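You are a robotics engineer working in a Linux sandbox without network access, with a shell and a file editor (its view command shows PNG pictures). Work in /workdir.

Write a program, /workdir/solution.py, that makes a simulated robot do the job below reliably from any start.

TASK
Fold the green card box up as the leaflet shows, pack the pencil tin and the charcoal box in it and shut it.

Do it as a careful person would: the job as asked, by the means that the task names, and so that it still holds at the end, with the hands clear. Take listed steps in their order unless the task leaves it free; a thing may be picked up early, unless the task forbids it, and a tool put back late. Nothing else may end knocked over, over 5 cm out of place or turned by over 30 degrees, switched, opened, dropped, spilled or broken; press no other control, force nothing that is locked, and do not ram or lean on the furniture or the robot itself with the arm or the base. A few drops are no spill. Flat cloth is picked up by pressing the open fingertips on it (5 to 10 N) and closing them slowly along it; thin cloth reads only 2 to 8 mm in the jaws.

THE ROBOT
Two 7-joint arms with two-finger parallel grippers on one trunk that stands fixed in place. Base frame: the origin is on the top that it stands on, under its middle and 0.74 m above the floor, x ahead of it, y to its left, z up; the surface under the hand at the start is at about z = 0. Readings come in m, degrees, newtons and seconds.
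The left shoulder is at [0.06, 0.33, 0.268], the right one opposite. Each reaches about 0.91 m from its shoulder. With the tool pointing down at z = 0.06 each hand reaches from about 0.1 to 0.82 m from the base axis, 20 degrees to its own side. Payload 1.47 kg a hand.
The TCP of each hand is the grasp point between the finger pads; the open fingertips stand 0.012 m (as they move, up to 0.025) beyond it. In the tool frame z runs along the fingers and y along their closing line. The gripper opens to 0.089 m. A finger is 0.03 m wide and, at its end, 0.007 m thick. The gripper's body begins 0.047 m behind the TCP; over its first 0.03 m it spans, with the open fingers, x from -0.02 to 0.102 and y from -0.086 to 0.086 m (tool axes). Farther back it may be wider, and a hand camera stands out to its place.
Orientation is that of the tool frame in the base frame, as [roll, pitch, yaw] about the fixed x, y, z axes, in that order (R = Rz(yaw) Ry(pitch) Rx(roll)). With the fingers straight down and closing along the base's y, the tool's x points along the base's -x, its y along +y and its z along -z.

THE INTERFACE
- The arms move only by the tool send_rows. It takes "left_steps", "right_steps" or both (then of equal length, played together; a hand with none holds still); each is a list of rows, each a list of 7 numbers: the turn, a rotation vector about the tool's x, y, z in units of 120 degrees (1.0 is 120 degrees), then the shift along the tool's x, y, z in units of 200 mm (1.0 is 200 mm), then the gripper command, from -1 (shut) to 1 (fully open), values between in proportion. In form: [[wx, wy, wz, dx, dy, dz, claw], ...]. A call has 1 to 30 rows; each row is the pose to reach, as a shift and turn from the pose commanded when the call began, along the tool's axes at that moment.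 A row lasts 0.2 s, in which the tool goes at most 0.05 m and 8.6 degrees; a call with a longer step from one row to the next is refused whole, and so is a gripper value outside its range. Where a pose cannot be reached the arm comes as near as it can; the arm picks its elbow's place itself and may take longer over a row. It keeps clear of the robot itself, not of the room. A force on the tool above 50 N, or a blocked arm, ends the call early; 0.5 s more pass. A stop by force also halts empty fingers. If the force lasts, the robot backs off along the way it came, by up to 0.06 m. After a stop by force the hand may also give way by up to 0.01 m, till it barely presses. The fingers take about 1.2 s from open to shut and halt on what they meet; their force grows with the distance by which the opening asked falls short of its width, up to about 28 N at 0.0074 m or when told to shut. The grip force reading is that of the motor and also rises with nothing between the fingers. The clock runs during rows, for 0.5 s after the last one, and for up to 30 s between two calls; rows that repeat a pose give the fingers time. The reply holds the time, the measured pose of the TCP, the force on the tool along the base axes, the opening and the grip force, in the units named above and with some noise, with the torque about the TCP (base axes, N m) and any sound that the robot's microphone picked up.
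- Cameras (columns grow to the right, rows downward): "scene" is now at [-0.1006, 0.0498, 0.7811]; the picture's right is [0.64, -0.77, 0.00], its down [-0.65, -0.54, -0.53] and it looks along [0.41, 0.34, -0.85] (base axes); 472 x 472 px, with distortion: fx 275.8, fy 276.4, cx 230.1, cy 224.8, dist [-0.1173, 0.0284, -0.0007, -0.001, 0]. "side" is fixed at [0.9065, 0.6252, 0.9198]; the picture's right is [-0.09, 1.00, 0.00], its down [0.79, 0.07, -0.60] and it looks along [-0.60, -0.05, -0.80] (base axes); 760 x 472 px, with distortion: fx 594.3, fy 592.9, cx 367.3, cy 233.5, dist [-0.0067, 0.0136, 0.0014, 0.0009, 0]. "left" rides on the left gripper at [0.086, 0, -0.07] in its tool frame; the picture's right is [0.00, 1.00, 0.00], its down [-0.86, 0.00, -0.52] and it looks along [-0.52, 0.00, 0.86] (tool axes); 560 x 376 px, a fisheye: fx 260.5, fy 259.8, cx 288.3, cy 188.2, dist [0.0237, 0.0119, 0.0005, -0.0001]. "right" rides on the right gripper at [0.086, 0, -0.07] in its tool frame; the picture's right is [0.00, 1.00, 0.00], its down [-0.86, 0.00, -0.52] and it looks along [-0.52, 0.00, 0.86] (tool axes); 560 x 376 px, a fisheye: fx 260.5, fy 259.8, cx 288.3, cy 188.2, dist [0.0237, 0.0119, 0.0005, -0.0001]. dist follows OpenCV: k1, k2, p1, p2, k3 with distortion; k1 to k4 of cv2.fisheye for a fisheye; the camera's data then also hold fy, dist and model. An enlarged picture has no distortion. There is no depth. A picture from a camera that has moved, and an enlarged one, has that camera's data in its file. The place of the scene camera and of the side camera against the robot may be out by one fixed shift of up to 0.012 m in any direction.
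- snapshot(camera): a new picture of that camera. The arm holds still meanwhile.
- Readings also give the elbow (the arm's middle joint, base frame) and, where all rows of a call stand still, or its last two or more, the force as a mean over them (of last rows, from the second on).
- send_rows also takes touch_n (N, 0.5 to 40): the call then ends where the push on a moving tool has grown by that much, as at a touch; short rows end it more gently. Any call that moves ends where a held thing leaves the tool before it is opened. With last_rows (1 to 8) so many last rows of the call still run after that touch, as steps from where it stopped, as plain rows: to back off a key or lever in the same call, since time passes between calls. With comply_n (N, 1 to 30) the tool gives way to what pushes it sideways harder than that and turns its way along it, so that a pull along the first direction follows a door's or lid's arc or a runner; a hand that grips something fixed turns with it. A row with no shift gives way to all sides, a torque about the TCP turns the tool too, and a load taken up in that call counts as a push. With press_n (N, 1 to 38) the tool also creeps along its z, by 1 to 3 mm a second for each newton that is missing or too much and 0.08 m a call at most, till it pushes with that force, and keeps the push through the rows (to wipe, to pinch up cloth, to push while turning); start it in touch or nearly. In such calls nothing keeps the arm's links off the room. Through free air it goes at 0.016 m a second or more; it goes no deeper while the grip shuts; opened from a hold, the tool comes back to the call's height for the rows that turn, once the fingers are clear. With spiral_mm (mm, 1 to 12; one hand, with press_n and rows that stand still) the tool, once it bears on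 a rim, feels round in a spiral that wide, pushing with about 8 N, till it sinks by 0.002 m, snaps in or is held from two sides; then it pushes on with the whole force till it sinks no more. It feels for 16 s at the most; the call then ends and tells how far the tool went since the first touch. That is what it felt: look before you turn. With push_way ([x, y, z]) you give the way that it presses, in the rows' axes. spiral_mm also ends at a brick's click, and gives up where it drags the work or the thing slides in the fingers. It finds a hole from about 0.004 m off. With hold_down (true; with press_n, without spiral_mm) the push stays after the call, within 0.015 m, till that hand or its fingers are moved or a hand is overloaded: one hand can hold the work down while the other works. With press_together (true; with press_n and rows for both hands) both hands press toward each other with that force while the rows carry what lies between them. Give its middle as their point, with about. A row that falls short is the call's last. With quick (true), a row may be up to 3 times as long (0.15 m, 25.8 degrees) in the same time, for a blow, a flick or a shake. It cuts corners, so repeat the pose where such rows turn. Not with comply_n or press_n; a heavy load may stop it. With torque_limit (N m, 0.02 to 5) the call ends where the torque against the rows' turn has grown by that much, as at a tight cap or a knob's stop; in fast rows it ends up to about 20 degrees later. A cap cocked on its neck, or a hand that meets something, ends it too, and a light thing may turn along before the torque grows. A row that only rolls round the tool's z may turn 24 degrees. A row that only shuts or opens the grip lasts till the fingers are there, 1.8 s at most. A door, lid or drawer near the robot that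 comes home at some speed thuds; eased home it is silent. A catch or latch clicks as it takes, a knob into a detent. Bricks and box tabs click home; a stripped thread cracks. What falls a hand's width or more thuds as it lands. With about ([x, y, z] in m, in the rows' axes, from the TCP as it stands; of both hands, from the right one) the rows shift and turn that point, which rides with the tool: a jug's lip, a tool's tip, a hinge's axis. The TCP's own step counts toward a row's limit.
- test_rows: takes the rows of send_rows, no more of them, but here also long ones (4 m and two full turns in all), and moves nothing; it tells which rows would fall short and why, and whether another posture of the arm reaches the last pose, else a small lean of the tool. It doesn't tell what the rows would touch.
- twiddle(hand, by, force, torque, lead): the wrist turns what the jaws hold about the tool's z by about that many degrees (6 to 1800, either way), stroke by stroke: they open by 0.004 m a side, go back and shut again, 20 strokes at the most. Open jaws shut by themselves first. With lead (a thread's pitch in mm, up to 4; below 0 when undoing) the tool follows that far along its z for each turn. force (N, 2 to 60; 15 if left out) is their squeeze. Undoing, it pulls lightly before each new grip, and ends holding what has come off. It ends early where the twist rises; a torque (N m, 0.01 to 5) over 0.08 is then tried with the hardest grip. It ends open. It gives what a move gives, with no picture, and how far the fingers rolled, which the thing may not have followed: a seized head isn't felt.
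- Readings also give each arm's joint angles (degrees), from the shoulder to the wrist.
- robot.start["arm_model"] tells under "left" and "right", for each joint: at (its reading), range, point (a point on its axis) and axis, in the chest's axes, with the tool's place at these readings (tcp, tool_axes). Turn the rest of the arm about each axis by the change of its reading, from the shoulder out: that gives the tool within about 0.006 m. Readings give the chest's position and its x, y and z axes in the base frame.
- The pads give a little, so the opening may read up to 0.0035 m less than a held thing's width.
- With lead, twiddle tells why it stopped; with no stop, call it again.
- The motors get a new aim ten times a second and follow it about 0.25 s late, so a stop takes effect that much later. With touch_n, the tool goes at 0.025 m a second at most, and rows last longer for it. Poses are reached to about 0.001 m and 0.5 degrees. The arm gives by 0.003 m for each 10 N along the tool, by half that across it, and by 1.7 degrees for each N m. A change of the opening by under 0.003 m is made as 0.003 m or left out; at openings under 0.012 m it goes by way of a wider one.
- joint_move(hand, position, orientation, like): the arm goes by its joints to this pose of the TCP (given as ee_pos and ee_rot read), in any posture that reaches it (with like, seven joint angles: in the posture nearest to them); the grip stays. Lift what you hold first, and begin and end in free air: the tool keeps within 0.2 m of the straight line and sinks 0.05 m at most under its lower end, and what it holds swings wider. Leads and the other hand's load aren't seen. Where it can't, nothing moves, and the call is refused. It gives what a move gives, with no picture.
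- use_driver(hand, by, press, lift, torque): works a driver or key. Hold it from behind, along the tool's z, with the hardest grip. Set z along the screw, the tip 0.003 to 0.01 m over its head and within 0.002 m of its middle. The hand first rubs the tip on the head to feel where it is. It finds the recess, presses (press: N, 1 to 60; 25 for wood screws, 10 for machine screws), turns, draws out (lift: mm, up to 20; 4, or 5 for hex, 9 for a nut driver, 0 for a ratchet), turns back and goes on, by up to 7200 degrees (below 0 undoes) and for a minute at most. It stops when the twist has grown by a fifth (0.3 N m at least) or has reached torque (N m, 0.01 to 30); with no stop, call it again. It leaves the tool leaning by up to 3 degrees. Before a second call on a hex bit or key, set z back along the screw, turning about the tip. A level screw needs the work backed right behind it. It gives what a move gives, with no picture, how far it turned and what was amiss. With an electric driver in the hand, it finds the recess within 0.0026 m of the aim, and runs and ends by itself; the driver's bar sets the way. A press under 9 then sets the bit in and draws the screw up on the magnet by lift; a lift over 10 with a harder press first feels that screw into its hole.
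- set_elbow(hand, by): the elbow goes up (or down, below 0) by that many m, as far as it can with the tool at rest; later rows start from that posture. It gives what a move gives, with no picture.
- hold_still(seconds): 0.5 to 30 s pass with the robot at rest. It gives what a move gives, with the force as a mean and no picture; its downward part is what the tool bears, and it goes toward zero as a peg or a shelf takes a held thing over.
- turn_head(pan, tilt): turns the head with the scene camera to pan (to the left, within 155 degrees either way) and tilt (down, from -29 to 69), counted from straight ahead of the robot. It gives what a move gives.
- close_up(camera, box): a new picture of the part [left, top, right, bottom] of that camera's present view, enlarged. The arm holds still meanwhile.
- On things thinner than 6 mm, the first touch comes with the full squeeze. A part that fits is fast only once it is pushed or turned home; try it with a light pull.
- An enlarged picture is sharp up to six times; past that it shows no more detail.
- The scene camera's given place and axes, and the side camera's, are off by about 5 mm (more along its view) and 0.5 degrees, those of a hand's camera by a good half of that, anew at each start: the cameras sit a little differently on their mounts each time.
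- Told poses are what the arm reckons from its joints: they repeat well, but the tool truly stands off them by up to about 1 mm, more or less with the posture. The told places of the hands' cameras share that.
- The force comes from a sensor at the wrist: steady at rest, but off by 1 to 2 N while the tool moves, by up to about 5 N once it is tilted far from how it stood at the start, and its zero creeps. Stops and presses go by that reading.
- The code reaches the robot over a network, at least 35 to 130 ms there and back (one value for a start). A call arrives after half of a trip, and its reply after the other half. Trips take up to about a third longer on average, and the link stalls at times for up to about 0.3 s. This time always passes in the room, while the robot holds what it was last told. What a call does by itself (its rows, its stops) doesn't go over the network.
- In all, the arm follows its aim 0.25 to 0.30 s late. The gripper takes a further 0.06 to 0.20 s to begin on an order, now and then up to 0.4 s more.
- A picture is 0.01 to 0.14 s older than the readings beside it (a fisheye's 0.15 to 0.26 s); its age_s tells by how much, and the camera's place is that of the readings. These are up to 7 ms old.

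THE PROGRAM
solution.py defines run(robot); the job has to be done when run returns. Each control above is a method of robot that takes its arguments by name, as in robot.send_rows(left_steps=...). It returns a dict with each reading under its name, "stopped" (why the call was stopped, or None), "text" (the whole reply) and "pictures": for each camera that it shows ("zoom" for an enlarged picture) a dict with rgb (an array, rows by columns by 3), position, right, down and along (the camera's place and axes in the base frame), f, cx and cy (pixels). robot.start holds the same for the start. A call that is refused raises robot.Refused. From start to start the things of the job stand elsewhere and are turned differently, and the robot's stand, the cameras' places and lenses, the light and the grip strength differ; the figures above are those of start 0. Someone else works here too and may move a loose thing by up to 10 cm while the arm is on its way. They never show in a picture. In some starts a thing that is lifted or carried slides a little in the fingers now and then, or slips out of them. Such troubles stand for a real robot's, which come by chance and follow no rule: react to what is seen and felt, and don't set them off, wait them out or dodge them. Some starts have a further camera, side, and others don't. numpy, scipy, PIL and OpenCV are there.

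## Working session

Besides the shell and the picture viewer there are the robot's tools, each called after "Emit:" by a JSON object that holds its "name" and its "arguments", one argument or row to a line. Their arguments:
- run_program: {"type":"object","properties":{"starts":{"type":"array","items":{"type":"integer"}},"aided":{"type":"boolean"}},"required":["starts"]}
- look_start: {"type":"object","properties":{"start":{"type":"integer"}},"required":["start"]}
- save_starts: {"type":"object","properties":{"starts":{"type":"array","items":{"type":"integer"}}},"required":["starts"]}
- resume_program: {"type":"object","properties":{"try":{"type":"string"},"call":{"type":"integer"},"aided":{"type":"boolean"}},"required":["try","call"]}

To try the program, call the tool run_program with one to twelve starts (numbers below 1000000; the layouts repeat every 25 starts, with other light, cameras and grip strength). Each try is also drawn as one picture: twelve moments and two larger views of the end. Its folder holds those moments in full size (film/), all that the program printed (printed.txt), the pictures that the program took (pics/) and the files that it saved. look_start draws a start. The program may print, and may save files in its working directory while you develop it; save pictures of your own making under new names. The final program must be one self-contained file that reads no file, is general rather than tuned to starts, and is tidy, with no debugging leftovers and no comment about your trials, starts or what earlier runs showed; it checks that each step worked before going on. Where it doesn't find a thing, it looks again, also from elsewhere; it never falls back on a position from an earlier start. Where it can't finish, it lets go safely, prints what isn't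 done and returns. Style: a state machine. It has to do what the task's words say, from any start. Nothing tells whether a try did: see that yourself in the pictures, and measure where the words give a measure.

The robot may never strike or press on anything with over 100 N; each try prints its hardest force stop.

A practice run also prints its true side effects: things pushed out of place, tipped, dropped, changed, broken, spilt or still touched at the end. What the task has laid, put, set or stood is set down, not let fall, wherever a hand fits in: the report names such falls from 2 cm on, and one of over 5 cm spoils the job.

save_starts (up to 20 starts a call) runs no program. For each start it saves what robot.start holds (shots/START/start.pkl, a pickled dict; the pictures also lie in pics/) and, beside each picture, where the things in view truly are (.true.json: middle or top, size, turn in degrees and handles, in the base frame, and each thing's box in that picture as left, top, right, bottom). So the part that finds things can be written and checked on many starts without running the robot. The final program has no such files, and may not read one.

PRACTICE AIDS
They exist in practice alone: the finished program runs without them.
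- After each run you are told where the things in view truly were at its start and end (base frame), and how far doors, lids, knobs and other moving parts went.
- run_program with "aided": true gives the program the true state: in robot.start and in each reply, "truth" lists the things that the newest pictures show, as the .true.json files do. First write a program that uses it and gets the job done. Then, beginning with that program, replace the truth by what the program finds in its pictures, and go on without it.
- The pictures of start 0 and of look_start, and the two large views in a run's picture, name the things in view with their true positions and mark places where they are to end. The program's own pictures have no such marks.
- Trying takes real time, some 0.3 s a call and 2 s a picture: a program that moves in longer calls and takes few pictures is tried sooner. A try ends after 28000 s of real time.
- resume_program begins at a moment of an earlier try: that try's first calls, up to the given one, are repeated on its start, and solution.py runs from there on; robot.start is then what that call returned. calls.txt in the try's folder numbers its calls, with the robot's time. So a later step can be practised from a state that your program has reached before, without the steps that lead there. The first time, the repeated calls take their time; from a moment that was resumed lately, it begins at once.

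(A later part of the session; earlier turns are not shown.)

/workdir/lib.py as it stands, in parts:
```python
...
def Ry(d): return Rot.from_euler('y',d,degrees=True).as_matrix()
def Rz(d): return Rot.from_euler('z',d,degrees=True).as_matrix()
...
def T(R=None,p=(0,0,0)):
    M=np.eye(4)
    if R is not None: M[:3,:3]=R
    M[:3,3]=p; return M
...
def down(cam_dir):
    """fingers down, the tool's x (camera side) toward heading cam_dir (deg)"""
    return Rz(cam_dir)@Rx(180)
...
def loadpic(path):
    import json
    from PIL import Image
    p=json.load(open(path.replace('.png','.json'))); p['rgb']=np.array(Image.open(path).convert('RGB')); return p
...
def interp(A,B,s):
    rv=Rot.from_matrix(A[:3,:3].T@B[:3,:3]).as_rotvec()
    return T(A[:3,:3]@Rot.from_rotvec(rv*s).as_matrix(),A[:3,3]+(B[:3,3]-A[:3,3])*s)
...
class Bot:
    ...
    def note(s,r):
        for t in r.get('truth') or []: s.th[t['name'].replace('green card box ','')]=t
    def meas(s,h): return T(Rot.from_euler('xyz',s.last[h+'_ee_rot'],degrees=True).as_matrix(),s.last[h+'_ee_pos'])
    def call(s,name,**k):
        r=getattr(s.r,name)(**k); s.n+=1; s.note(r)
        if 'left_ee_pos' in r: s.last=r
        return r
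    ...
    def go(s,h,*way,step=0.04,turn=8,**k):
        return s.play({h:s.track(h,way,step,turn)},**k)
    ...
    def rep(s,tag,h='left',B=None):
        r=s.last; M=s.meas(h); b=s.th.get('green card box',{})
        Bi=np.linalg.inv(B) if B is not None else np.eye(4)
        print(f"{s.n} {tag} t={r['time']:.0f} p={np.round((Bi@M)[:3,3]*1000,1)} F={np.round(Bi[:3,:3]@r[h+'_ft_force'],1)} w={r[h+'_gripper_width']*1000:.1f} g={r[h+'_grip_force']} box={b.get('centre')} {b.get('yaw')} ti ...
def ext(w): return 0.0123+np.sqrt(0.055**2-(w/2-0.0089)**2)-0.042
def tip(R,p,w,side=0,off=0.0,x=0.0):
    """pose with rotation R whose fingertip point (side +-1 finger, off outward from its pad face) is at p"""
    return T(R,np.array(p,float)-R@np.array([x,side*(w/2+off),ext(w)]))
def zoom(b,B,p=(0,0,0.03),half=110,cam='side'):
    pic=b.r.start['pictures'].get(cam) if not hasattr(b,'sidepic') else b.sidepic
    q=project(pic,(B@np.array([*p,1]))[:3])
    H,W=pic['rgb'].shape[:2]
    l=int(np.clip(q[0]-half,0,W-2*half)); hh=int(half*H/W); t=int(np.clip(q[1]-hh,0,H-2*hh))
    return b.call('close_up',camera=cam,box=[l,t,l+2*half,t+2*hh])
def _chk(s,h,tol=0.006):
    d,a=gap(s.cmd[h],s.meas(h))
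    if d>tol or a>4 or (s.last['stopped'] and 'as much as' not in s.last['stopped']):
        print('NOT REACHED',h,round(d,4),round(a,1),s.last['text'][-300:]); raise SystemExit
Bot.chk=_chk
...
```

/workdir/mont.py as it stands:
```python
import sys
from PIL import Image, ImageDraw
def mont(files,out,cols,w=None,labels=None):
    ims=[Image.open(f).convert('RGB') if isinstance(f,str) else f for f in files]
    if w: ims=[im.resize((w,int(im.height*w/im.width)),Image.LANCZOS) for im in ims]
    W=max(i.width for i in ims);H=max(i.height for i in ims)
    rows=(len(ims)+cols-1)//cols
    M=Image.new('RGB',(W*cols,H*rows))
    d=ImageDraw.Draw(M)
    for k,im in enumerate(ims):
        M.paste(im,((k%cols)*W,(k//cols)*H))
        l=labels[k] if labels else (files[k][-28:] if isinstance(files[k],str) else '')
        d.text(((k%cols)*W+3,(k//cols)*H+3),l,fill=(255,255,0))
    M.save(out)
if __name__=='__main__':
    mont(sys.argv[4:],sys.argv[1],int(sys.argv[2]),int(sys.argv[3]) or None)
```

View /tmp/a.png

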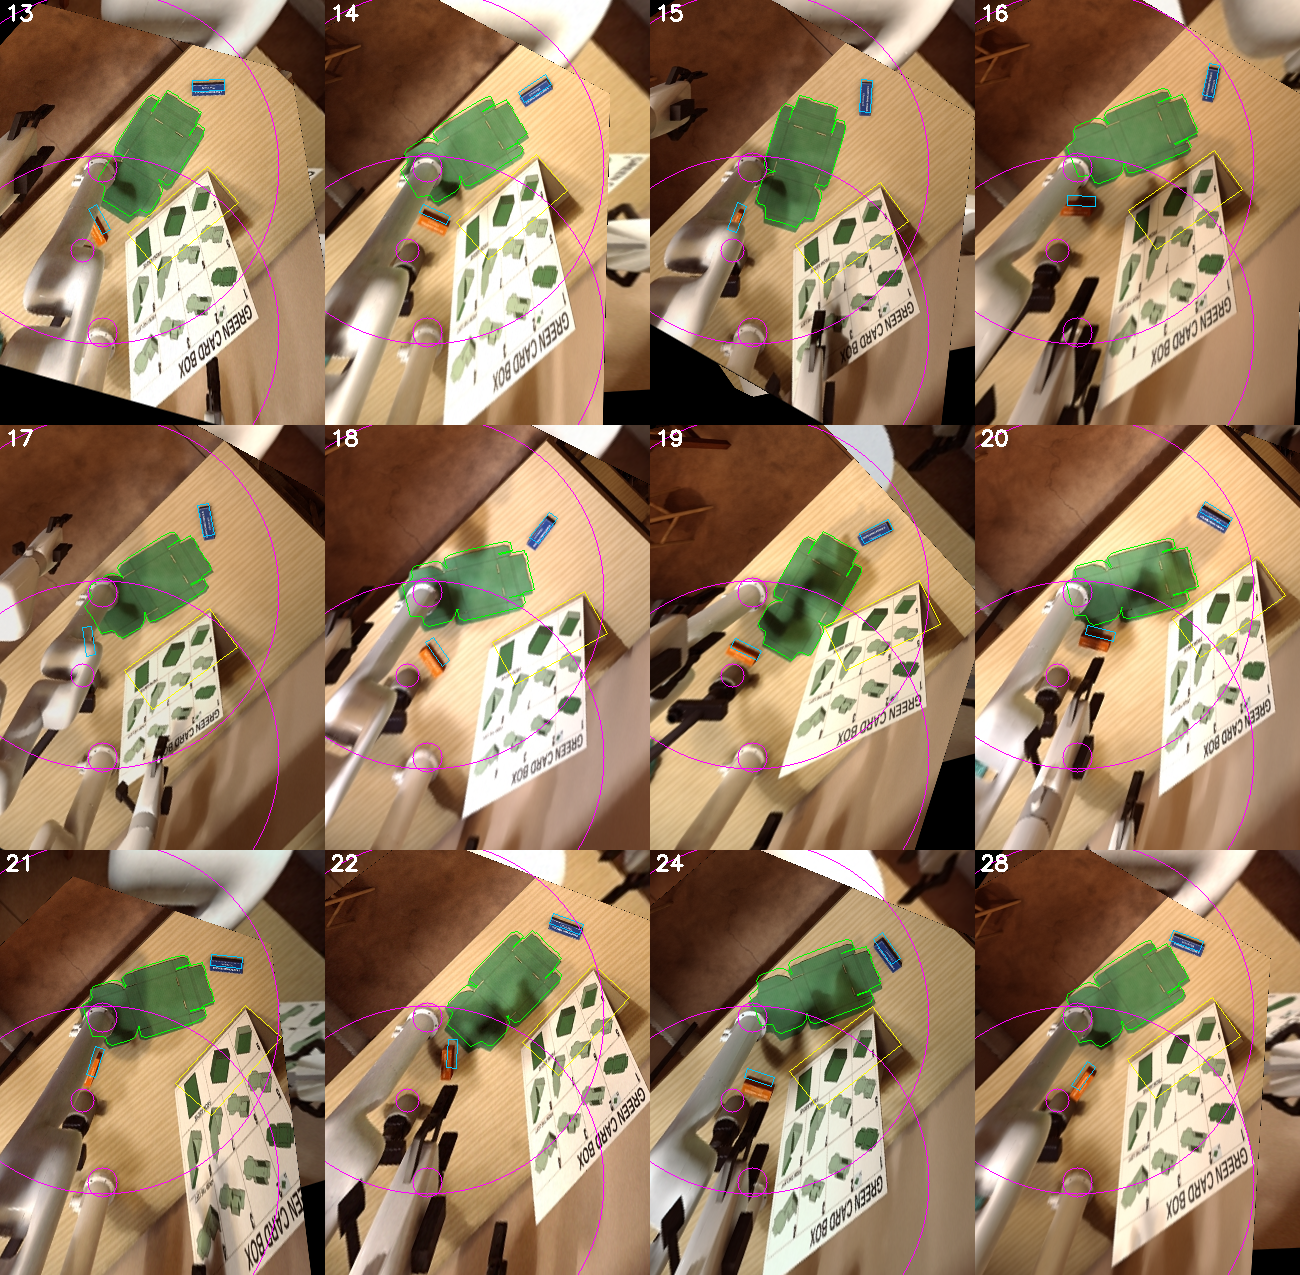

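```bash
cd /workdir
python3 - <<'E'
import pickle,numpy as np
st=pickle.load(open('shots/10/start.pkl','rb'))
print([k for k in st])
m=st['arm_model']
for k,v in m.items():
    print(k, v if not isinstance(v,dict) else '')
    if isinstance(v,dict):
        for a,b in v.items():
            if isinstance(b,list) and isinstance(b[0],dict):
                for j in b: print('  ',j)
            else: print(' ',a,b)
E
```

```text
['stopped', 'text', 'time', 'left_ee_pos', 'left_ee_rot', 'left_ft_force', 'left_torque', 'left_gripper_width', 'left_grip_force', 'left_joint angles', 'left_elbow', 'right_ee_pos', 'right_ee_rot', 'right_ft_force', 'right_torque', 'right_gripper_width', 'right_grip_force', 'right_joint angles', 'right_elbow', 'chest position', 'chest axes', 'head pan, tilt', 'pictures', 'arm_model']
left 
  at [-45.68, -23.85, 8.25, 121.06, 3.34, 82.55, 141.47]
  range [[-175.0, 175.0], [-116.0, 118.0], [-175.0, 175.0], [-3.0, 181.0], [-175.0, 175.0], [-95.0, 178.0], [-175.0, 175.0]]
  point [[0.06, 0.33, 0.0], [0.06, 0.33, 0.0], [-0.0228, 0.2452, 0.268], [0.0158, 0.274, 0.289], [0.292, 0.4884, 0.3215], [0.292, 0.4884, 0.3215], [0.3515, 0.5358, 0.2246]]
  axis [[0.0, 0.0, -1.0], [-0.7155, 0.6987, 0.0], [0.2825, 0.2893, -0.9146], [-0.6164, 0.7853, 0.058], [-0.7754, -0.6181, 0.1292], [-0.6233, 0.782, 0.0003], [-0.0002, -0.0006, 1.0]]
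  slides [False, False, False, False, False, False, False]
  tcp [0.3515, 0.5359, 0.0748]
  tool_axes [[-1.0, -0.0005, -0.0002], [-0.0005, 1.0, 0.0006], [0.0002, 0.0006, -1.0]]
right 
  at [33.9, 12.34, 8.8, 96.33, -2.0, 71.45, -136.87]
  range [[-175.0, 175.0], [-116.0, 118.0], [-175.0, 175.0], [-3.0, 181.0], [-175.0, 175.0], [-95.0, 178.0], [-175.0, 175.0]]
  point [[0.06, -0.33, 0.0], [0.06, -0.33, 0.0], [0.112, -0.2951, 0.2863], [0.1496, -0.2601, 0.2752], [0.4064, -0.0233, 0.2398], [0.4064, -0.0233, 0.2398], [0.4619, 0.0287, 0.1429]]
  axis [[0.0, 0.0, 1.0], [-0.5577, 0.83, 0.0], [0.1774, 0.1192, 0.9769], [-0.6752, 0.7369, 0.0327], [0.6921, 0.6482, -0.3176], [-0.6836, 0.7298, -0.0004], [0.0007, 0.0001, -1.0]]
  slides [False, False, False, False, False, False, False]
  tcp [0.462, 0.0287, -0.0069]
  tool_axes [[-1.0, -0.0001, -0.0007], [-0.0001, 1.0, 0.0001], [0.0007, 0.0001, -1.0]]
```

```bash
cd /workdir; cat > kin.py <<'E'
from lib import *
class Arm:
    def __init__(s,start,h):
        m=start['arm_model'][h]; c=np.array(start['chest position']); A=np.array(start['chest axes']).T
        s.q0=np.array(m['at']); s.lim=np.array(m['range'])
        s.pt=np.array(m['point'])@A.T+c; s.ax=np.array(m['axis'])@A.T; s.ax/=np.linalg.norm(s.ax,axis=1)[:,None]
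        u,_,v=np.linalg.svd(A@np.array(m['tool_axes']).T); s.M=T(u@v,A@m['tcp']+c)
        s.K=np.array([[[0,-a[2],a[1]],[a[2],0,-a[0]],[-a[1],a[0],0]] for a in s.ax]); s.K2=s.K@s.K
    def fk(s,q):
        d=np.radians(q-s.q0); Rs=np.eye(3)+np.sin(d)[:,None,None]*s.K+(1-np.cos(d))[:,None,None]*s.K2
        R=np.eye(3); p=np.zeros(3); P=[];Ax=[]
        for i in range(7):
            P.append(R@s.pt[i]+p); Ax.append(R@s.ax[i]); R=R@Rs[i]; p=P[-1]-R@s.pt[i]
        return T(R,p)@s.M,np.array(P),np.array(Ax)
    def ik(s,G,q,n=60):
        q=np.array(q,float)
        for i in range(n):
            M,P,Ax=s.fk(q); e=np.r_[G[:3,3]-M[:3,3],0.3*Rot.from_matrix(G[:3,:3]@M[:3,:3].T).as_rotvec()]
            err=np.linalg.norm(e)
            if err<3e-4: break
            J=np.vstack([np.cross(Ax,M[:3,3]-P).T,0.3*Ax.T])
            dq=J.T@np.linalg.solve(J@J.T+4e-4*np.eye(6),e*min(1,0.08/err))
            q=np.clip(q+np.degrees(dq),s.lim[:,0]+2,s.lim[:,1]-2)
        return q,err
if __name__=='__main__':
    import pickle
    st=pickle.load(open('shots/10/start.pkl','rb')); a=Arm(st,'right')
    print(a.fk(a.q0)[0])
    for tilt in (0,15,30,40,45,50,55,60,70):
        q=a.q0.copy(); out=None
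        for d in np.arange(0.5,0.95,0.005):
            R=Rz(68)@Ry(-tilt)@down(0); G=tip(R,[0.06+d*np.cos(np.radians(68)),-0.33+d*np.sin(np.radians(68)),0.003],0)
            q,e=a.ik(G,q,200)
            if e>1e-3: break
            out=(d,np.round(q),np.round(a.fk(q)[1][[3,5],2],3))
        print(tilt,out)
E
python3 kin.py
```

```text
[[-1.      0.0001  0.0007  0.462 ]
 [ 0.0001  1.      0.0001  0.0285]
 [-0.0007  0.0001 -1.      0.2611]
 [ 0.      0.      0.      1.    ]]
0 (np.float64(0.7250000000000002), array([67., 78.,  4., 24., -4., 77.,  1.]), array([0.275, 0.274]))
15 (np.float64(0.7900000000000003), array([68., 77.,  0., 32., -0., 56.,  0.]), array([0.284, 0.245]))
30 (np.float64(0.8450000000000003), array([ 76.,  85., -31.,  29.,  38.,  41., -10.]), array([0.25 , 0.201]))
40 (np.float64(0.7650000000000002), array([  61.,   77.,   36.,   36.,  128.,  -35., -157.]), array([0.292, 0.256]))
45 (np.float64(0.7900000000000003), array([  62.,   83.,   45.,   28.,  117.,  -34., -156.]), array([0.267, 0.244]))
50 (np.float64(0.8100000000000003), array([  63.,   80.,   32.,   35.,  119.,  -24., -146.]), array([0.277, 0.226]))
55 None
60 None
70 None
```

```bash
cd /workdir; python3 mont.py /tmp/a.png 2 600 runs/009_start10/pics/04*_zoom.png runs/022_start10/pics/029_zoom.png; python3 -c "
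from PIL import Image; print(Image.open('/tmp/a.png').size)"; ls runs/022_start10/pics
```

```text
(1300, 1275)
038_zoom.json
038_zoom.pngTraceback (most recent call last):
  File "/workdir/mont.py", line 16, in <module>
    mont(sys.argv[4:],sys.argv[1],int(sys.argv[2]),int(sys.argv[3]) or None)
    ~~~~^^^^^^^^^^^^^^^^^^^^^^^^^^^^^^^^^^^^^^^^^^^^^^^^^^^^^^^^^^^^^^^^^^^^
  File "/workdir/mont.py", line 4, in mont
    ims=[Image.open(f).convert('RGB') if isinstance(f,str) else f for f in files]
         ~~~~~~~~~~^^^
    fp = builtins.open(filename, "rb")
FileNotFoundError: [Errno 2] No such file or directory: 'runs/022_start10/pics/029_zoom.png'
```

View /tmp/a.png

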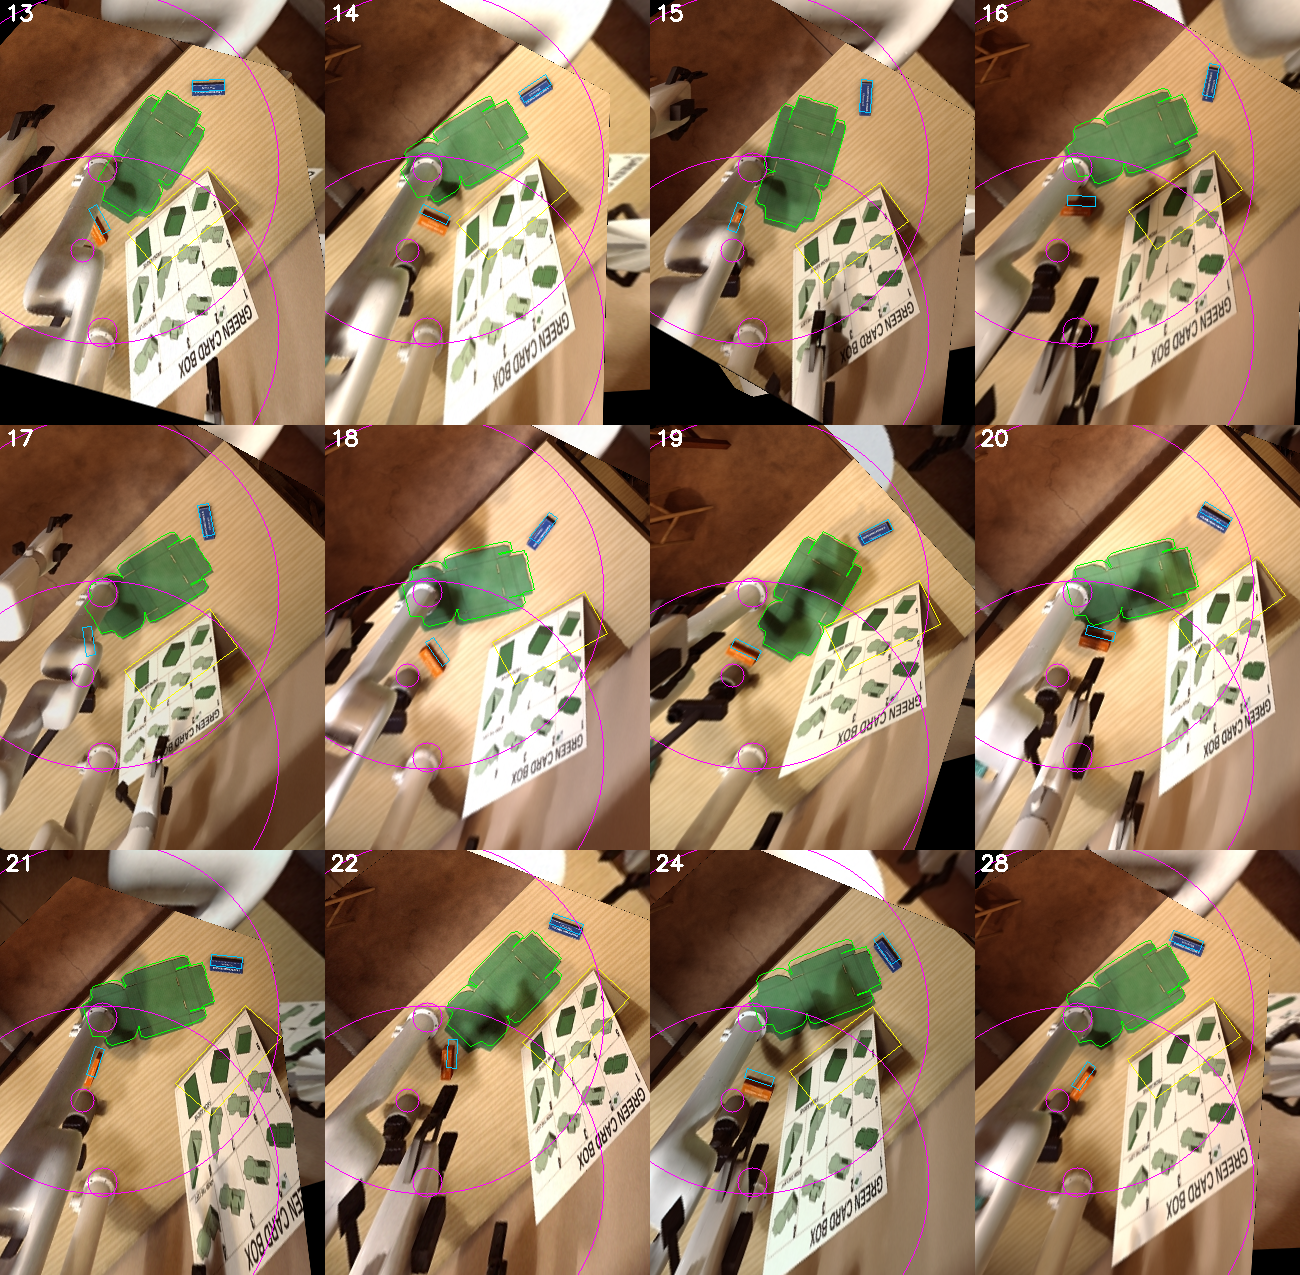

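```bash
cd /workdir; python3 mont.py /tmp/b.png 2 560 runs/009_start10/pics/04*_zoom.png runs/022_start10/pics/038_zoom.png && echo ok
```

```text
ok
```

View /tmp/b.png

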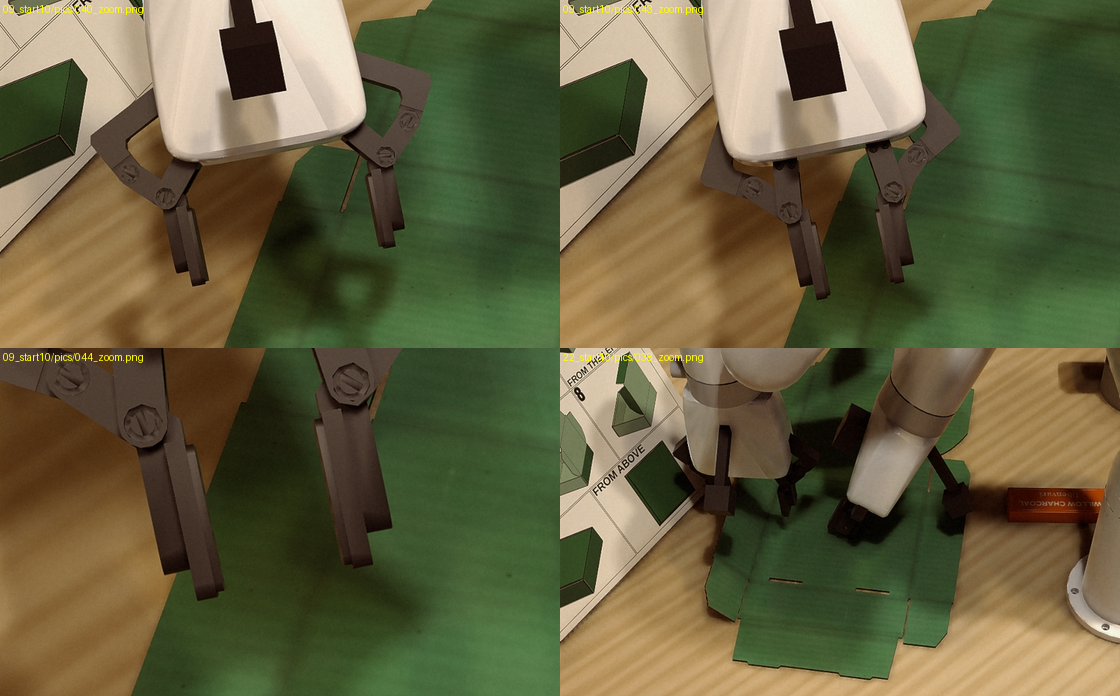

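```bash
cd /workdir; cat > steps.py <<'E'
from lib import *
sin=lambda d:np.sin(np.radians(d)); cos=lambda d:np.cos(np.radians(d))
OTHER={'left':'right','right':'left'}
class Dev(Bot):
    holder=None
    def play(s,tracks,**k):
        if s.holder and s.holder not in tracks:
            n=len(next(iter(tracks.values()))); tracks=dict(tracks); keep=s.cmd[s.holder]
            tracks[s.holder]=[(keep,s.w[s.holder])]*n
            r=super().play(tracks,**k); s.cmd[s.holder]=keep; return r
        return super().play(tracks,**k)
    def B(s):
        from geo import boxpose
        t=s.th['green card box']; return T(Rz(t['yaw']),[*t['centre'][:2],0])
    def F(s,h): return np.array(s.last[h+'_ft_force'])
def hold(b,h,B,x,y,head,tilt,F=30,high=0.09):
    R=Rz(head)@Ry(-tilt)@down(0); ex=-0.015 if tilt>0 else 0
    P=lambda z:B@tip(R,[x,y,z],0,x=ex)
    b.go(h,(P(high),0),P(0.010)); b.chk(h)
    b.go(h,P(-0.004),step=0.003,touch_n=3)
    u=B[:3,:3]@Rz(head)@[1,0,0]
    b.go(h,T(p=F*(np.array([0,0,-0.00038])-u*0.00030*sin(2*tilt)))@b.cmd[h],None,step=0.004); b.rep('press',h,B)
    b.servo(h,[0,0,F],n=3,tol=2.5); b.rep('hold',h,B); b.holder=h
def unhold(b,up=0.09):
    h=b.holder; b.holder=None
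    b.go(h,T(p=[0,0,0.004])@b.meas(h),T(p=[0,0,up])@b.meas(h))
def fold(b,h,Hf,L,TH,cam,w=0.06,tilt=4.5,pre=0.0135,out=0.012,v=False,rise=0.81,high=0.08):
    """Hf: hinge frame, x toward the free edge; cam=+-1 camera toward +-y of it"""
    R=Ry(tilt)@down(90*cam); sB=1 if (R@[0,1,0])[0]>0 else -1
    P=lambda u,z:(Hf@tip(R,[u,0,z],w,sB),w)
    b.go(h,P(L+out,high),P(L+out,0.008)); b.chk(h)
    b.go(h,P(L+out,-0.004),step=0.003,touch_n=1.5)
    z0=(np.linalg.inv(Hf)@b.cmd[h]@[0,sB*w/2,ext(w),1])[2]
    b.go(h,P(L+out,z0),P(L-pre,z0),step=0.003); b.rep(f'edge z0={z0:.4f}',h,Hf)
    r=L-0.011
    def at(t):
        if t<=90: return P(L*cos(t)-np.interp(t,[0,30,50,90],[pre,pre*0.87,0.007,0.002]),z0+min(rise*L*sin(t),r))
        return P(r*cos(t)-0.002,0.0015+r*sin(t))
    if v:
        for a in (20,45,70,90): b.go(h,*[at(t) for t in range(5 if a==20 else a-20,a+1,5)]); b.rep(f'up {a}',h,Hf)
        b.go(h,*[at(t) for t in np.linspace(90,TH,7)],None)
    else: b.go(h,*[at(t) for t in np.linspace(0,TH,26)[1:]],None)
    b.rep(f'over {TH}',h,Hf)
    b.go(h,P(0.012,r),P(0.012,high),step=0.02); b.rep('free',h,Hf)
def ear(b,h,B,sx,sy,TH,R,r=0.042,z=0.02,high=0.08):
    """shut fingers sweep the ear about its upright hinge"""
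    def P(t,o=0.0015,z=z):
        d=np.array([-sx*sin(t),sy*cos(t),0]); n=np.array([sx*cos(t),sy*sin(t),0]); m=R.T@n
        c=np.array([sx*0.0865,sy*0.0782,z])+r*d+n*o
        return (B@T(R,c-R@[-0.015*np.sign(m[0])*min(1,abs(m[0])*8),-0.012*np.sign(m[1])*min(1,abs(m[1])*8),ext(0)]),0)
    b.go(h,P(0,0.015,high),P(0,0.015)); b.chk(h)
    b.go(h,*[P(t) for t in np.linspace(0,TH,14)],None); b.rep(f'ear {TH}',h,B)
    b.go(h,P(TH-20),P(TH-42),P(TH-42,z=high)); b.rep('free',h,B)
E
cat > solution.py <<'E'
import sys; sys.path.insert(0,'/workdir')
from steps import *
def run(robot):
    b=Dev(robot); h='left'; b.sidepic=loadpic('/workdir/shots/10/pics/000_side.png')
    B=b.B()
    b.go('right',T(down(180),[0.38,-0.25,0.28])); b.chk('right')
    b.go(h,B@T(down(-90),[-0.1,-0.1,0.15])); b.chk(h)
    hold(b,'right',B,0,0.05,-90,35)
    B=b.B()
    fold(b,h,B@T(Rz(180),[-0.0865,-0.015,0]),0.0495,115,1,v=True); b.rep('H','right',B)
    B=b.B()
    fold(b,h,B@T(Rz(0),[0.0865,-0.015,0]),0.0495,125,-1); b.rep('H','right',B)
    zoom(b,B,half=160)
E
```

```text
(no output)
```

Emit:
{"name": "resume_program", "arguments": {
  "try": "014_start10",
  "call": 8,
  "aided": true
}}

```text
start 10: the program ran to its end; ended at 52 s after 23 calls; force stops 0; side effects: kit box is still touched; picture: runs/024_start10/film.png
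truly, at the start (base frame, m): green card box middle [0.368, 0.472, 0.002], turned 168.0 degrees; pencil tin middle [0.614, 0.692, 0.009], turned -17.0 degrees; green card box inside top [0.368, 0.47, 0.003], turned 168.0 degrees; charcoal box middle [0.121, 0.204, 0.009], turned -1.0 degrees; green card box lid flap middle [0.303, 0.175, 0.002], turned to 0.0 degrees (shut 90.0, open 0.0); green card box left lid wing middle [0.422, 0.244, 0.002], turned to 0.0 degrees (shut 90.0, open 0.0); green card box front wall middle [0.391, 0.575, 0.002], turned to -0.0 degrees (shut 90.0, open 0.0); green card box wall top middle [0.397, 0.603, 0.002], turned to -0.0 degrees (shut 90.0, open 0.0); green card box right front ear middle [0.282, 0.6, 0.002], turned to -0.0 degrees (shut 90.0, open 0.0); green card box right side middle [0.259, 0.495, 0.002], turned to 0.0 degrees (shut 90.0, open 0.0); green card box inner wall middle [0.402, 0.629, 0.002], turned to 0.0 degrees (shut 90.0, open 0.0); green card box left front ear middle [0.499, 0.553, 0.002], turned to -0.0 degrees (shut 90.0, open 0.0); green card box left side middle [0.477, 0.448, 0.002], turned to 0.0 degrees (shut 90.0, open 0.0); green card box lid middle [0.324, 0.269, 0.002], turned to 0.0 degrees (shut 90.0, open 0.0); green card box back wall middle [0.345, 0.368, 0.002], turned to -0.0 degrees (shut 90.0, open 0.0); green card box leaflet middle [0.694, 0.276, 0.133], turned -121.0 degrees
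truly, at the end (base frame, m): green card box middle [0.356, 0.235, 0.002], turned 173.0 degrees; pencil tin middle [0.614, 0.692, 0.009], turned -17.0 degrees; green card box inside top [0.355, 0.233, 0.003], turned 173.0 degrees; charcoal box middle [0.121, 0.204, 0.009], turned -1.0 degrees; green card box right side middle [0.245, 0.247, 0.002], turned to 0.4 degrees (shut 90.0, open 0.0); green card box back wall middle [0.344, 0.129, 0.002], turned to 0.0 degrees (shut 90.0, open 0.0); green card box right front ear middle [0.258, 0.354, 0.002], turned to 0.0 degrees (shut 90.0, open 0.0); green card box left side middle [0.466, 0.222, 0.002], turned to 0.9 degrees (shut 90.0, open 0.0); green card box left back ear middle [0.454, 0.117, 0.002], turned to 0.3 degrees (shut 90.0, open 0.0); green card box right back ear middle [0.233, 0.142, 0.002], turned to 0.3 degrees (shut 90.0, open 0.0); green card box front wall middle [0.368, 0.34, 0.002], turned to 0.1 degrees (shut 90.0, open 0.0); green card box lid middle [0.332, 0.029, 0.002], turned to -0.0 degrees (shut 90.0, open 0.0); green card box wall top middle [0.371, 0.368, 0.002], turned to 0.0 degrees (shut 90.0, open 0.0); green card box left lid wing middle [0.432, 0.014, 0.002], turned to 0.5 degrees (shut 90.0, open 0.0); green card box left front ear middle [0.478, 0.329, 0.002], turned to -0.0 degrees (shut 90.0, open 0.0); green card box inner wall middle [0.374, 0.395, 0.002], turned to 0.0 degrees (shut 90.0, open 0.0)
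truly, parts that move: green card box lid flap turns from 90 (shut) to 0 (open) degrees: 0 at the start, 0 to 0.5 on the way, 0.5 at the end; green card box left lid wing turns from 90 (shut) to 0 (open) degrees: 0 at the start, 0 to 0.5 on the way, 0.5 at the end; green card box front wall turns from 90 (shut) to 0 (open) degrees: -0 at the start, -0 to 0.1 on the way, 0.1 at the end; green card box wall top turns from 90 (shut) to 0 (open) degrees: -0 at the start, -0 to -0 on the way, 0 at the end; green card box right front ear turns from 90 (shut) to 0 (open) degrees: -0 at the start, -0 to -0 on the way, 0 at the end; green card box right side turns from 90 (shut) to 0 (open) degrees: 0 at the start, 0 to 0.4 on the way, 0.4 at the end; green card box inner wall turns from 90 (shut) to 0 (open) degrees: 0 at the start, 0 to 0 on the way, 0 at the end; green card box left front ear turns from 90 (shut) to 0 (open) degrees: -0 at the start, -0 to -0 on the way, -0 at the end
9 press t=29 p=[-0.2 53.4 31.3] F=[ 0.4 -5.3 14.1] w=0.0 g=21.9 box=[0.368, 0.236, 0.002] 172.0 tilt=0 |  
12 hold t=32 p=[-0.  53.5 31.1] F=[ 1.3 -0.8 26.5] w=0.0 g=21.7 box=[0.368, 0.235, 0.001] 172.0 tilt=0 |  
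15 edge z0=0.0004 t=38 p=[ 8.6  0.4 24. ] F=[2.7 1.  0.6] w=60.4 g=1.6 box=[0.357, 0.235, 0.002] 173.0 tilt=0 |  
16 up 20 t=39 p=[ 5.6  0.1 36.9] F=[-0.   0.1 -0.2] w=60.0 g=0.1 box=[0.356, 0.235, 0.002] 173.0 tilt=0 | LS=1 
17 up 45 t=41 p=[-1.6 -0.3 51.8] F=[ 0.1 -0.3 -0.1] w=60.0 g=0.1 box=[0.356, 0.235, 0.002] 173.0 tilt=0 | LS=1 
18 up 70 t=42 p=[-15.6   0.1  61.5] F=[ 0.1 -0.1  0.3] w=60.0 g=0.0 box=[0.356, 0.235, 0.002] 173.0 tilt=0 | LS=1 
19 up 90 t=44 p=[-30.5   0.3  62.8] F=[-0.1 -0.1  0.1] w=60.0 g=0.0 box=[0.356, 0.235, 0.002] 173.0 tilt=0 | LS=1 
20 over 115 t=46 p=[-47.1   0.3  59.8] F=[ 0.4 -0.1  0.1] w=60.0 g=0.0 box=[0.356, 0.235, 0.002] 173.0 tilt=0 | LS=1 
21 free t=48 p=[-16.3   0.3 103.3] F=[-0.2 -0.1  0. ] w=60.0 g=0.1 box=[0.356, 0.235, 0.002] 173.0 tilt=0 | LS=1 
21 H t=48 p=[ 0.3 53.  31.7] F=[0.7 0.3 2.5] w=0.0 g=22.2 box=[0.356, 0.235, 0.002] 173.0 tilt=0 | LS=1 
NOT REACHED left 0.0126 0.4 t_elbow: [0.2439, -0.208, 0.4681]
left joints allow a turn about the tool's z of: [320.0, -20.0]
right joints allow a turn about the tool's z of: [360.0, -220.0]
chest position: [-0.0, -0.0001, 0.268]
chest axes: [[1.0, -0.0001, 0.0], [0.0001, 1.0, 0.0], [0.0, 0.0, 1.0]]
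head pan, tilt: [53.8, 51.4]
```

```bash
cd /workdir; python3 - <<'E'
s=open('steps.py').read()
a=s.index("    def play(s,tracks"); e=s.index("    def B(s)")
s=s[:a]+s[e:]
a=s.index("    b.go(h,P(-0.004),step=0.003,touch_n=3)"); e=s.index("def unhold")
s=s[:a]+"""    b.go(h,P(0.004),step=0.003)
    u=B[:3,:3]@Rz(head)@[1,0,0]; way=np.array([0,0,-1])-u*k*sin(2*tilt)
    pw=b.cmd[h][:3,:3].T@way/np.linalg.norm(way)
    b.go(h,*[None]*10,press_n=F,hold_down=True,push_way=[float(v) for v in pw]); b.rep('hold',h,B); b.holder=h
"""+s[e:]
s=s.replace("F=30,high=0.09)","F=33,high=0.09,k=0.35)")
s=s.replace("    b.go(h,P(L+out,high),P(L+out,0.008)); b.chk(h)","    b.go(h,P(L+out,high)); b.chk(h); b.go(h,P(L+out,0.008)); b.chk(h)")
open('steps.py','w').write(s)
s=open('lib.py').read()
s=s.replace("print('NOT REACHED',h,round(d,4),round(a,1),s.last['text'][-300:])","print('NOT REACHED',h,round(d,4),round(a,1),s.last['stopped'],s.last[h+'_joint angles'],s.cmd[h][:3,3],s.meas(h)[:3,3],s.last[h+'_ft_force'])")
open('lib.py','w').write(s)
E
```

```text
(no output)
```

Emit:
{"name": "resume_program", "arguments": {
  "try": "014_start10",
  "call": 8,
  "aided": true
}}

```text
start 10: the program ran to its end; ended at 49 s after 21 calls; force stops 0; side effects: kit box is still touched; picture: runs/025_start10/film.png
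truly, at the start (base frame, m): green card box middle [0.368, 0.472, 0.002], turned 168.0 degrees; pencil tin middle [0.614, 0.692, 0.009], turned -17.0 degrees; green card box inside top [0.368, 0.47, 0.003], turned 168.0 degrees; charcoal box middle [0.121, 0.204, 0.009], turned -1.0 degrees; green card box lid flap middle [0.303, 0.175, 0.002], turned to 0.0 degrees (shut 90.0, open 0.0); green card box left lid wing middle [0.422, 0.244, 0.002], turned to 0.0 degrees (shut 90.0, open 0.0); green card box front wall middle [0.391, 0.575, 0.002], turned to -0.0 degrees (shut 90.0, open 0.0); green card box wall top middle [0.397, 0.603, 0.002], turned to -0.0 degrees (shut 90.0, open 0.0); green card box right front ear middle [0.282, 0.6, 0.002], turned to -0.0 degrees (shut 90.0, open 0.0); green card box right side middle [0.259, 0.495, 0.002], turned to 0.0 degrees (shut 90.0, open 0.0); green card box inner wall middle [0.402, 0.629, 0.002], turned to 0.0 degrees (shut 90.0, open 0.0); green card box left front ear middle [0.499, 0.553, 0.002], turned to -0.0 degrees (shut 90.0, open 0.0); green card box left side middle [0.477, 0.448, 0.002], turned to 0.0 degrees (shut 90.0, open 0.0); green card box lid middle [0.324, 0.269, 0.002], turned to 0.0 degrees (shut 90.0, open 0.0); green card box back wall middle [0.345, 0.368, 0.002], turned to -0.0 degrees (shut 90.0, open 0.0); green card box leaflet middle [0.694, 0.276, 0.133], turned -121.0 degrees
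truly, at the end (base frame, m): green card box middle [0.367, 0.237, 0.001], turned 172.0 degrees; pencil tin middle [0.614, 0.692, 0.009], turned -17.0 degrees; green card box inside top [0.367, 0.235, 0.003], turned 172.0 degrees; charcoal box middle [0.121, 0.204, 0.009], turned -1.0 degrees; green card box back wall middle [0.353, 0.132, 0.002], turned to 0.3 degrees (shut 90.0, open 0.0); green card box right side middle [0.257, 0.252, 0.002], turned to 0.4 degrees (shut 90.0, open 0.0); green card box left back ear middle [0.452, 0.119, 0.022], turned to 0.3 degrees (shut 90.0, open 0.0); green card box left side middle [0.467, 0.224, 0.022], turned to 56.4 degrees (shut 90.0, open 0.0); green card box right back ear middle [0.243, 0.147, 0.002], turned to 0.3 degrees (shut 90.0, open 0.0); green card box right front ear middle [0.272, 0.358, 0.002], turned to 0.0 degrees (shut 90.0, open 0.0); green card box lid middle [0.34, 0.032, 0.002], turned to -0.3 degrees (shut 90.0, open 0.0); green card box front wall middle [0.382, 0.342, 0.002], turned to 0.2 degrees (shut 90.0, open 0.0); green card box right lid wing middle [0.239, 0.042, 0.002], turned to 0.5 degrees (shut 90.0, open 0.0); green card box left lid wing middle [0.439, 0.015, 0.002], turned to 0.5 degrees (shut 90.0, open 0.0); green card box wall top middle [0.385, 0.37, 0.002], turned to 0.0 degrees (shut 90.0, open 0.0); green card box left front ear middle [0.481, 0.33, 0.022], turned to -0.0 degrees (shut 90.0, open 0.0)
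truly, parts that move: green card box lid flap turns from 90 (shut) to 0 (open) degrees: 0 at the start, 0 to 0.5 on the way, 0.5 at the end; green card box left lid wing turns from 90 (shut) to 0 (open) degrees: 0 at the start, 0 to 0.5 on the way, 0.5 at the end; green card box front wall turns from 90 (shut) to 0 (open) degrees: -0 at the start, -0 to 0.2 on the way, 0.2 at the end; green card box wall top turns from 90 (shut) to 0 (open) degrees: -0 at the start, -0 to -0 on the way, 0 at the end; green card box right front ear turns from 90 (shut) to 0 (open) degrees: -0 at the start, -0 to -0 on the way, 0 at the end; green card box right side turns from 90 (shut) to 0 (open) degrees: 0 at the start, 0 to 0.4 on the way, 0.4 at the end; green card box inner wall turns from 90 (shut) to 0 (open) degrees: 0 at the start, 0 to 0 on the way, 0 at the end; green card box left front ear turns from 90 (shut) to 0 (open) degrees: -0 at the start, -0 to -0 on the way, -0 at the end
9 hold t=30 p=[ 0.2 52.5 31.1] F=[ 4.3  3.5 36.7] w=0.0 g=22.3 box=[0.368, 0.236, 0.001] 172.0 tilt=0 |  
13 edge z0=0.0007 t=36 p=[17.4  0.7 29.1] F=[14.7  0.2  0.2] w=62.9 g=7.5 box=[0.368, 0.237, 0.001] 172.0 tilt=0 | LS=8 
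14 up 20 t=38 p=[13.6  0.8 41.7] F=[12.8  0.5  0.8] w=62.3 g=7.1 box=[0.367, 0.237, 0.001] 172.0 tilt=0 | LS=23 
15 up 45 t=40 p=[ 4.5  1.  56.4] F=[8.9 1.3 2.4] w=61.6 g=5.1 box=[0.367, 0.237, 0.001] 172.0 tilt=0 | LS=44 
16 up 70 t=41 p=[-9.2  0.8 66.7] F=[7.2 2.5 5.8] w=61.6 g=4.2 box=[0.367, 0.237, 0.001] 172.0 tilt=0 | LS=64 
17 up 90 t=43 p=[-24.    0.7  69.8] F=[ 5.2  1.4 11.1] w=61.6 g=4.0 box=[0.367, 0.237, 0.001] 172.0 tilt=0 | LS=84 
18 over 115 t=45 p=[-44.8   0.2  61.7] F=[ 2.7 -0.5  3.3] w=60.4 g=1.7 box=[0.367, 0.237, 0.001] 172.0 tilt=0 | LS=113 
19 free t=46 p=[-16.5  -0.4 103.2] F=[-0.2 -0.6  0.2] w=60.0 g=0.2 box=[0.367, 0.237, 0.001] 172.0 tilt=0 | LS=56 
19 H t=46 p=[ 0.7 52.1 31.1] F=[ 4.7  2.9 36.5] w=0.0 g=21.9 box=[0.367, 0.237, 0.001] 172.0 tilt=0 | LS=56 
NOT REACHED left 0.0721 0.3 None [3.8, -61.2, 23.1, 180.9, 23.7, 56.0, 85.4] [0.2505 0.2685 0.0314] [0.2501 0.2679 0.1035] [0.1, -0.6, 0.2]
```

```bash
cd /workdir
sed -n 25,30p runs/025_start10/calls.txt
cat > solution.py <<'E'
import sys; sys.path.insert(0,'/workdir')
from steps import *
def run(robot):
    b=Dev(robot); h='left'; b.sidepic=loadpic('/workdir/shots/10/pics/000_side.png')
    B=b.B(); Hf=B@T(Rz(180),[-0.0865,-0.025,0]); w=0.0
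    def P(t,r=0.036,dz=0):
        R=Ry(np.interp(t,[40,90,130],[35,20,10]))@down(90); sB=1 if (R@[0,1,0])[0]>0 else -1
        return (Hf@tip(R,[r*cos(t)+0.0015*sin(t),0,0.0015+r*sin(t)-0.0015*cos(t)+dz],0,-sB,0.007),0)
    b.go(h,P(30,dz=0.06),P(30,r=0.06,dz=0.03),P(20,r=0.06),P(30,r=0.045),P(45)); b.rep('at',h,Hf); b.chk(h)
    def ft():
        b.call('hold_still',seconds=0.5); F=Hf[:3,:3].T@b.last['left_ft_force']; print('     F',F)
    t0=45
    for TH,wait in ((70,0),(90,0),(113,0),(113,15),(140,0),(160,0),(178,0),(178,15)):
        b.go(h,*[P(t) for t in np.linspace(t0,TH,int((TH-t0)/9)+2)],None); b.rep(f'push {TH}',h,Hf)
        if wait: b.call('hold_still',seconds=wait); b.rep('waited',h,Hf)
        t0=max(45,TH*0.45)
        b.go(h,*[P(t) for t in np.linspace(TH,t0,int((TH-t0)/12)+2)],None); b.rep(f'   back',h,Hf)
    b.call('hold_still',seconds=20); b.rep('waited',h,Hf)
    zoom(b,B,half=160)
E
```

```text
25 42.7 s send_rows
26 44.9 s send_rows
27 46.5 s send_rows
28 48.2 s send_rows
29 49.1 s send_rows
```

Emit:
{"name": "resume_program", "arguments": {
  "try": "025_start10",
  "call": 27,
  "aided": true
}}

```text
start 10: the program ran to its end; ended at 49 s after 1 calls; force stops 1, the hardest at 50 N; side effects: kit box is still touched; picture: runs/026_start10/film.png
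truly, at the start (base frame, m): green card box middle [0.368, 0.472, 0.002], turned 168.0 degrees; pencil tin middle [0.614, 0.692, 0.009], turned -17.0 degrees; green card box inside top [0.368, 0.47, 0.003], turned 168.0 degrees; charcoal box middle [0.121, 0.204, 0.009], turned -1.0 degrees; green card box lid flap middle [0.303, 0.175, 0.002], turned to 0.0 degrees (shut 90.0, open 0.0); green card box left lid wing middle [0.422, 0.244, 0.002], turned to 0.0 degrees (shut 90.0, open 0.0); green card box front wall middle [0.391, 0.575, 0.002], turned to -0.0 degrees (shut 90.0, open 0.0); green card box wall top middle [0.397, 0.603, 0.002], turned to -0.0 degrees (shut 90.0, open 0.0); green card box right front ear middle [0.282, 0.6, 0.002], turned to -0.0 degrees (shut 90.0, open 0.0); green card box right side middle [0.259, 0.495, 0.002], turned to 0.0 degrees (shut 90.0, open 0.0); green card box inner wall middle [0.402, 0.629, 0.002], turned to 0.0 degrees (shut 90.0, open 0.0); green card box left front ear middle [0.499, 0.553, 0.002], turned to -0.0 degrees (shut 90.0, open 0.0); green card box left side middle [0.477, 0.448, 0.002], turned to 0.0 degrees (shut 90.0, open 0.0); green card box lid middle [0.324, 0.269, 0.002], turned to 0.0 degrees (shut 90.0, open 0.0); green card box back wall middle [0.345, 0.368, 0.002], turned to -0.0 degrees (shut 90.0, open 0.0); green card box leaflet middle [0.694, 0.276, 0.133], turned -121.0 degrees
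truly, at the end (base frame, m): green card box middle [0.367, 0.237, 0.002], turned 172.0 degrees; pencil tin middle [0.614, 0.692, 0.009], turned -17.0 degrees; green card box inside top [0.367, 0.235, 0.003], turned 172.0 degrees; charcoal box middle [0.121, 0.204, 0.009], turned -1.0 degrees; green card box back wall middle [0.353, 0.131, 0.002], turned to 0.0 degrees (shut 90.0, open 0.0); green card box left side middle [0.467, 0.223, 0.022], turned to 56.4 degrees (shut 90.0, open 0.0); green card box left front ear middle [0.481, 0.33, 0.022], turned to -0.0 degrees (shut 90.0, open 0.0); green card box left back ear middle [0.452, 0.118, 0.022], turned to 0.3 degrees (shut 90.0, open 0.0); green card box right back ear middle [0.243, 0.147, 0.002], turned to 0.3 degrees (shut 90.0, open 0.0); green card box right side middle [0.257, 0.251, 0.002], turned to 0.4 degrees (shut 90.0, open 0.0); green card box lid middle [0.34, 0.031, 0.002], turned to -0.0 degrees (shut 90.0, open 0.0); green card box front wall middle [0.382, 0.342, 0.002], turned to 0.2 degrees (shut 90.0, open 0.0); green card box leaflet middle [0.715, 0.263, 0.133], turned -118.0 degrees; green card box right lid wing middle [0.239, 0.042, 0.002], turned to 0.5 degrees (shut 90.0, open 0.0); green card box left lid wing middle [0.439, 0.015, 0.002], turned to 0.5 degrees (shut 90.0, open 0.0); green card box wall top middle [0.385, 0.37, 0.002], turned to 0.0 degrees (shut 90.0, open 0.0)
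truly, parts that move: green card box lid flap turns from 90 (shut) to 0 (open) degrees: 0 at the start, 0 to 0.5 on the way, 0.5 at the end; green card box left lid wing turns from 90 (shut) to 0 (open) degrees: 0 at the start, 0 to 0.5 on the way, 0.5 at the end; green card box front wall turns from 90 (shut) to 0 (open) degrees: -0 at the start, -0 to 0.2 on the way, 0.2 at the end; green card box wall top turns from 90 (shut) to 0 (open) degrees: -0 at the start, -0 to -0 on the way, 0 at the end; green card box right front ear turns from 90 (shut) to 0 (open) degrees: -0 at the start, -0 to -0 on the way, -0 at the end; green card box right side turns from 90 (shut) to 0 (open) degrees: 0 at the start, 0 to 0.4 on the way, 0.4 at the end; green card box inner wall turns from 90 (shut) to 0 (open) degrees: 0 at the start, 0 to 0 on the way, 0 at the end; green card box left front ear turns from 90 (shut) to 0 (open) degrees: -0 at the start, -0 to -0 on the way, -0 at the end
1 at t=49 p=[77.2  0.7 46. ] F=[ 0.5 -0.6  0.6] w=0.0 g=0.1 box=[0.367, 0.236, 0.002] 172.0 tilt=0 | LS=56 stopped in row 8 (left hand): the force on the tool passed its limit at 50 N (the readings are from after the stop); the commanded pose is now the measured one
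NOT REACHED left 0.0 0.0 stopped in row 8 (left hand): the force on the tool passed its limit at 50 N (the readings are from after the stop); the commanded pose is now the measured one [-0.8, 45.3, 14.9, 83.5, -7.5, 87.5, 97.9] [0.5327 0.2397 0.046 ] [0.5327 0.2397 0.046 ] [0.4, -0.7, 0.6]
```

```bash
cd /workdir; cat > solution.py <<'E'
import sys; sys.path.insert(0,'/workdir')
from steps import *
def run(robot):
    b=Dev(robot); h='left'; b.sidepic=loadpic('/workdir/shots/10/pics/000_side.png')
    B=b.B(); Hf=B@T(Rz(180),[-0.0865,-0.035,0]); w=0.06
    R=Ry(4.5)@down(90); sB=1 if (R@[0,1,0])[0]>0 else -1
    def P(t,r=0.036,dz=0):
        if t<90: p=[0.0495*cos(t)+0.001,0,r*sin(t)+dz]
        else: p=[r*cos(t)+0.0015*sin(t),0,0.0015+r*sin(t)-0.0015*cos(t)+dz]
        return (Hf@tip(R,p,w,sB),w)
    b.go(h,P(40,dz=0.05),P(40),P(45)); b.rep('at',h,Hf); b.chk(h)
    t0=45
    for TH,wait in ((70,0),(90,0),(113,0),(113,15),(140,0),(160,0),(178,0),(178,15)):
        b.go(h,*[P(t) for t in np.linspace(t0,TH,int((TH-t0)/9)+2)],None); b.rep(f'push {TH}',h,Hf)
        if wait: b.call('hold_still',seconds=wait); b.rep('waited',h,Hf)
        t0=max(45,TH*0.45)
        b.go(h,*[P(t) for t in np.linspace(TH,t0,int((TH-t0)/12)+2)],None); b.rep(f'   back',h,Hf)
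    b.call('hold_still',seconds=20); b.rep('waited',h,Hf)
    zoom(b,B,half=160)
E
sed -i 's/ box={b.get(.centre.)} {b.get(.yaw.)} tilt={b.get(.tilt.)} / box={[int(v*1000) for v in b.get("centre",[])]},{b.get("yaw")},{b.get("tilt")} /' lib.py; grep -n "box=" lib.py
```

```text
104:        print(f"{s.n} {tag} t={r['time']:.0f} p={np.round((Bi@M)[:3,3]*1000,1)} F={np.round(Bi[:3,:3]@r[h+'_ft_force'],1)} w={r[h+'_gripper_width']*1000:.1f} g={r[h+'_grip_force']} box={[int(v*1000) for v in b.get("centre",[])]},{b.get("yaw")},{b.get("tilt")} | {s.angles()}",r['stopped'] or '')
114:    return b.call('close_up',camera=cam,box=[l,t,l+2*half,t+2*hh])
```

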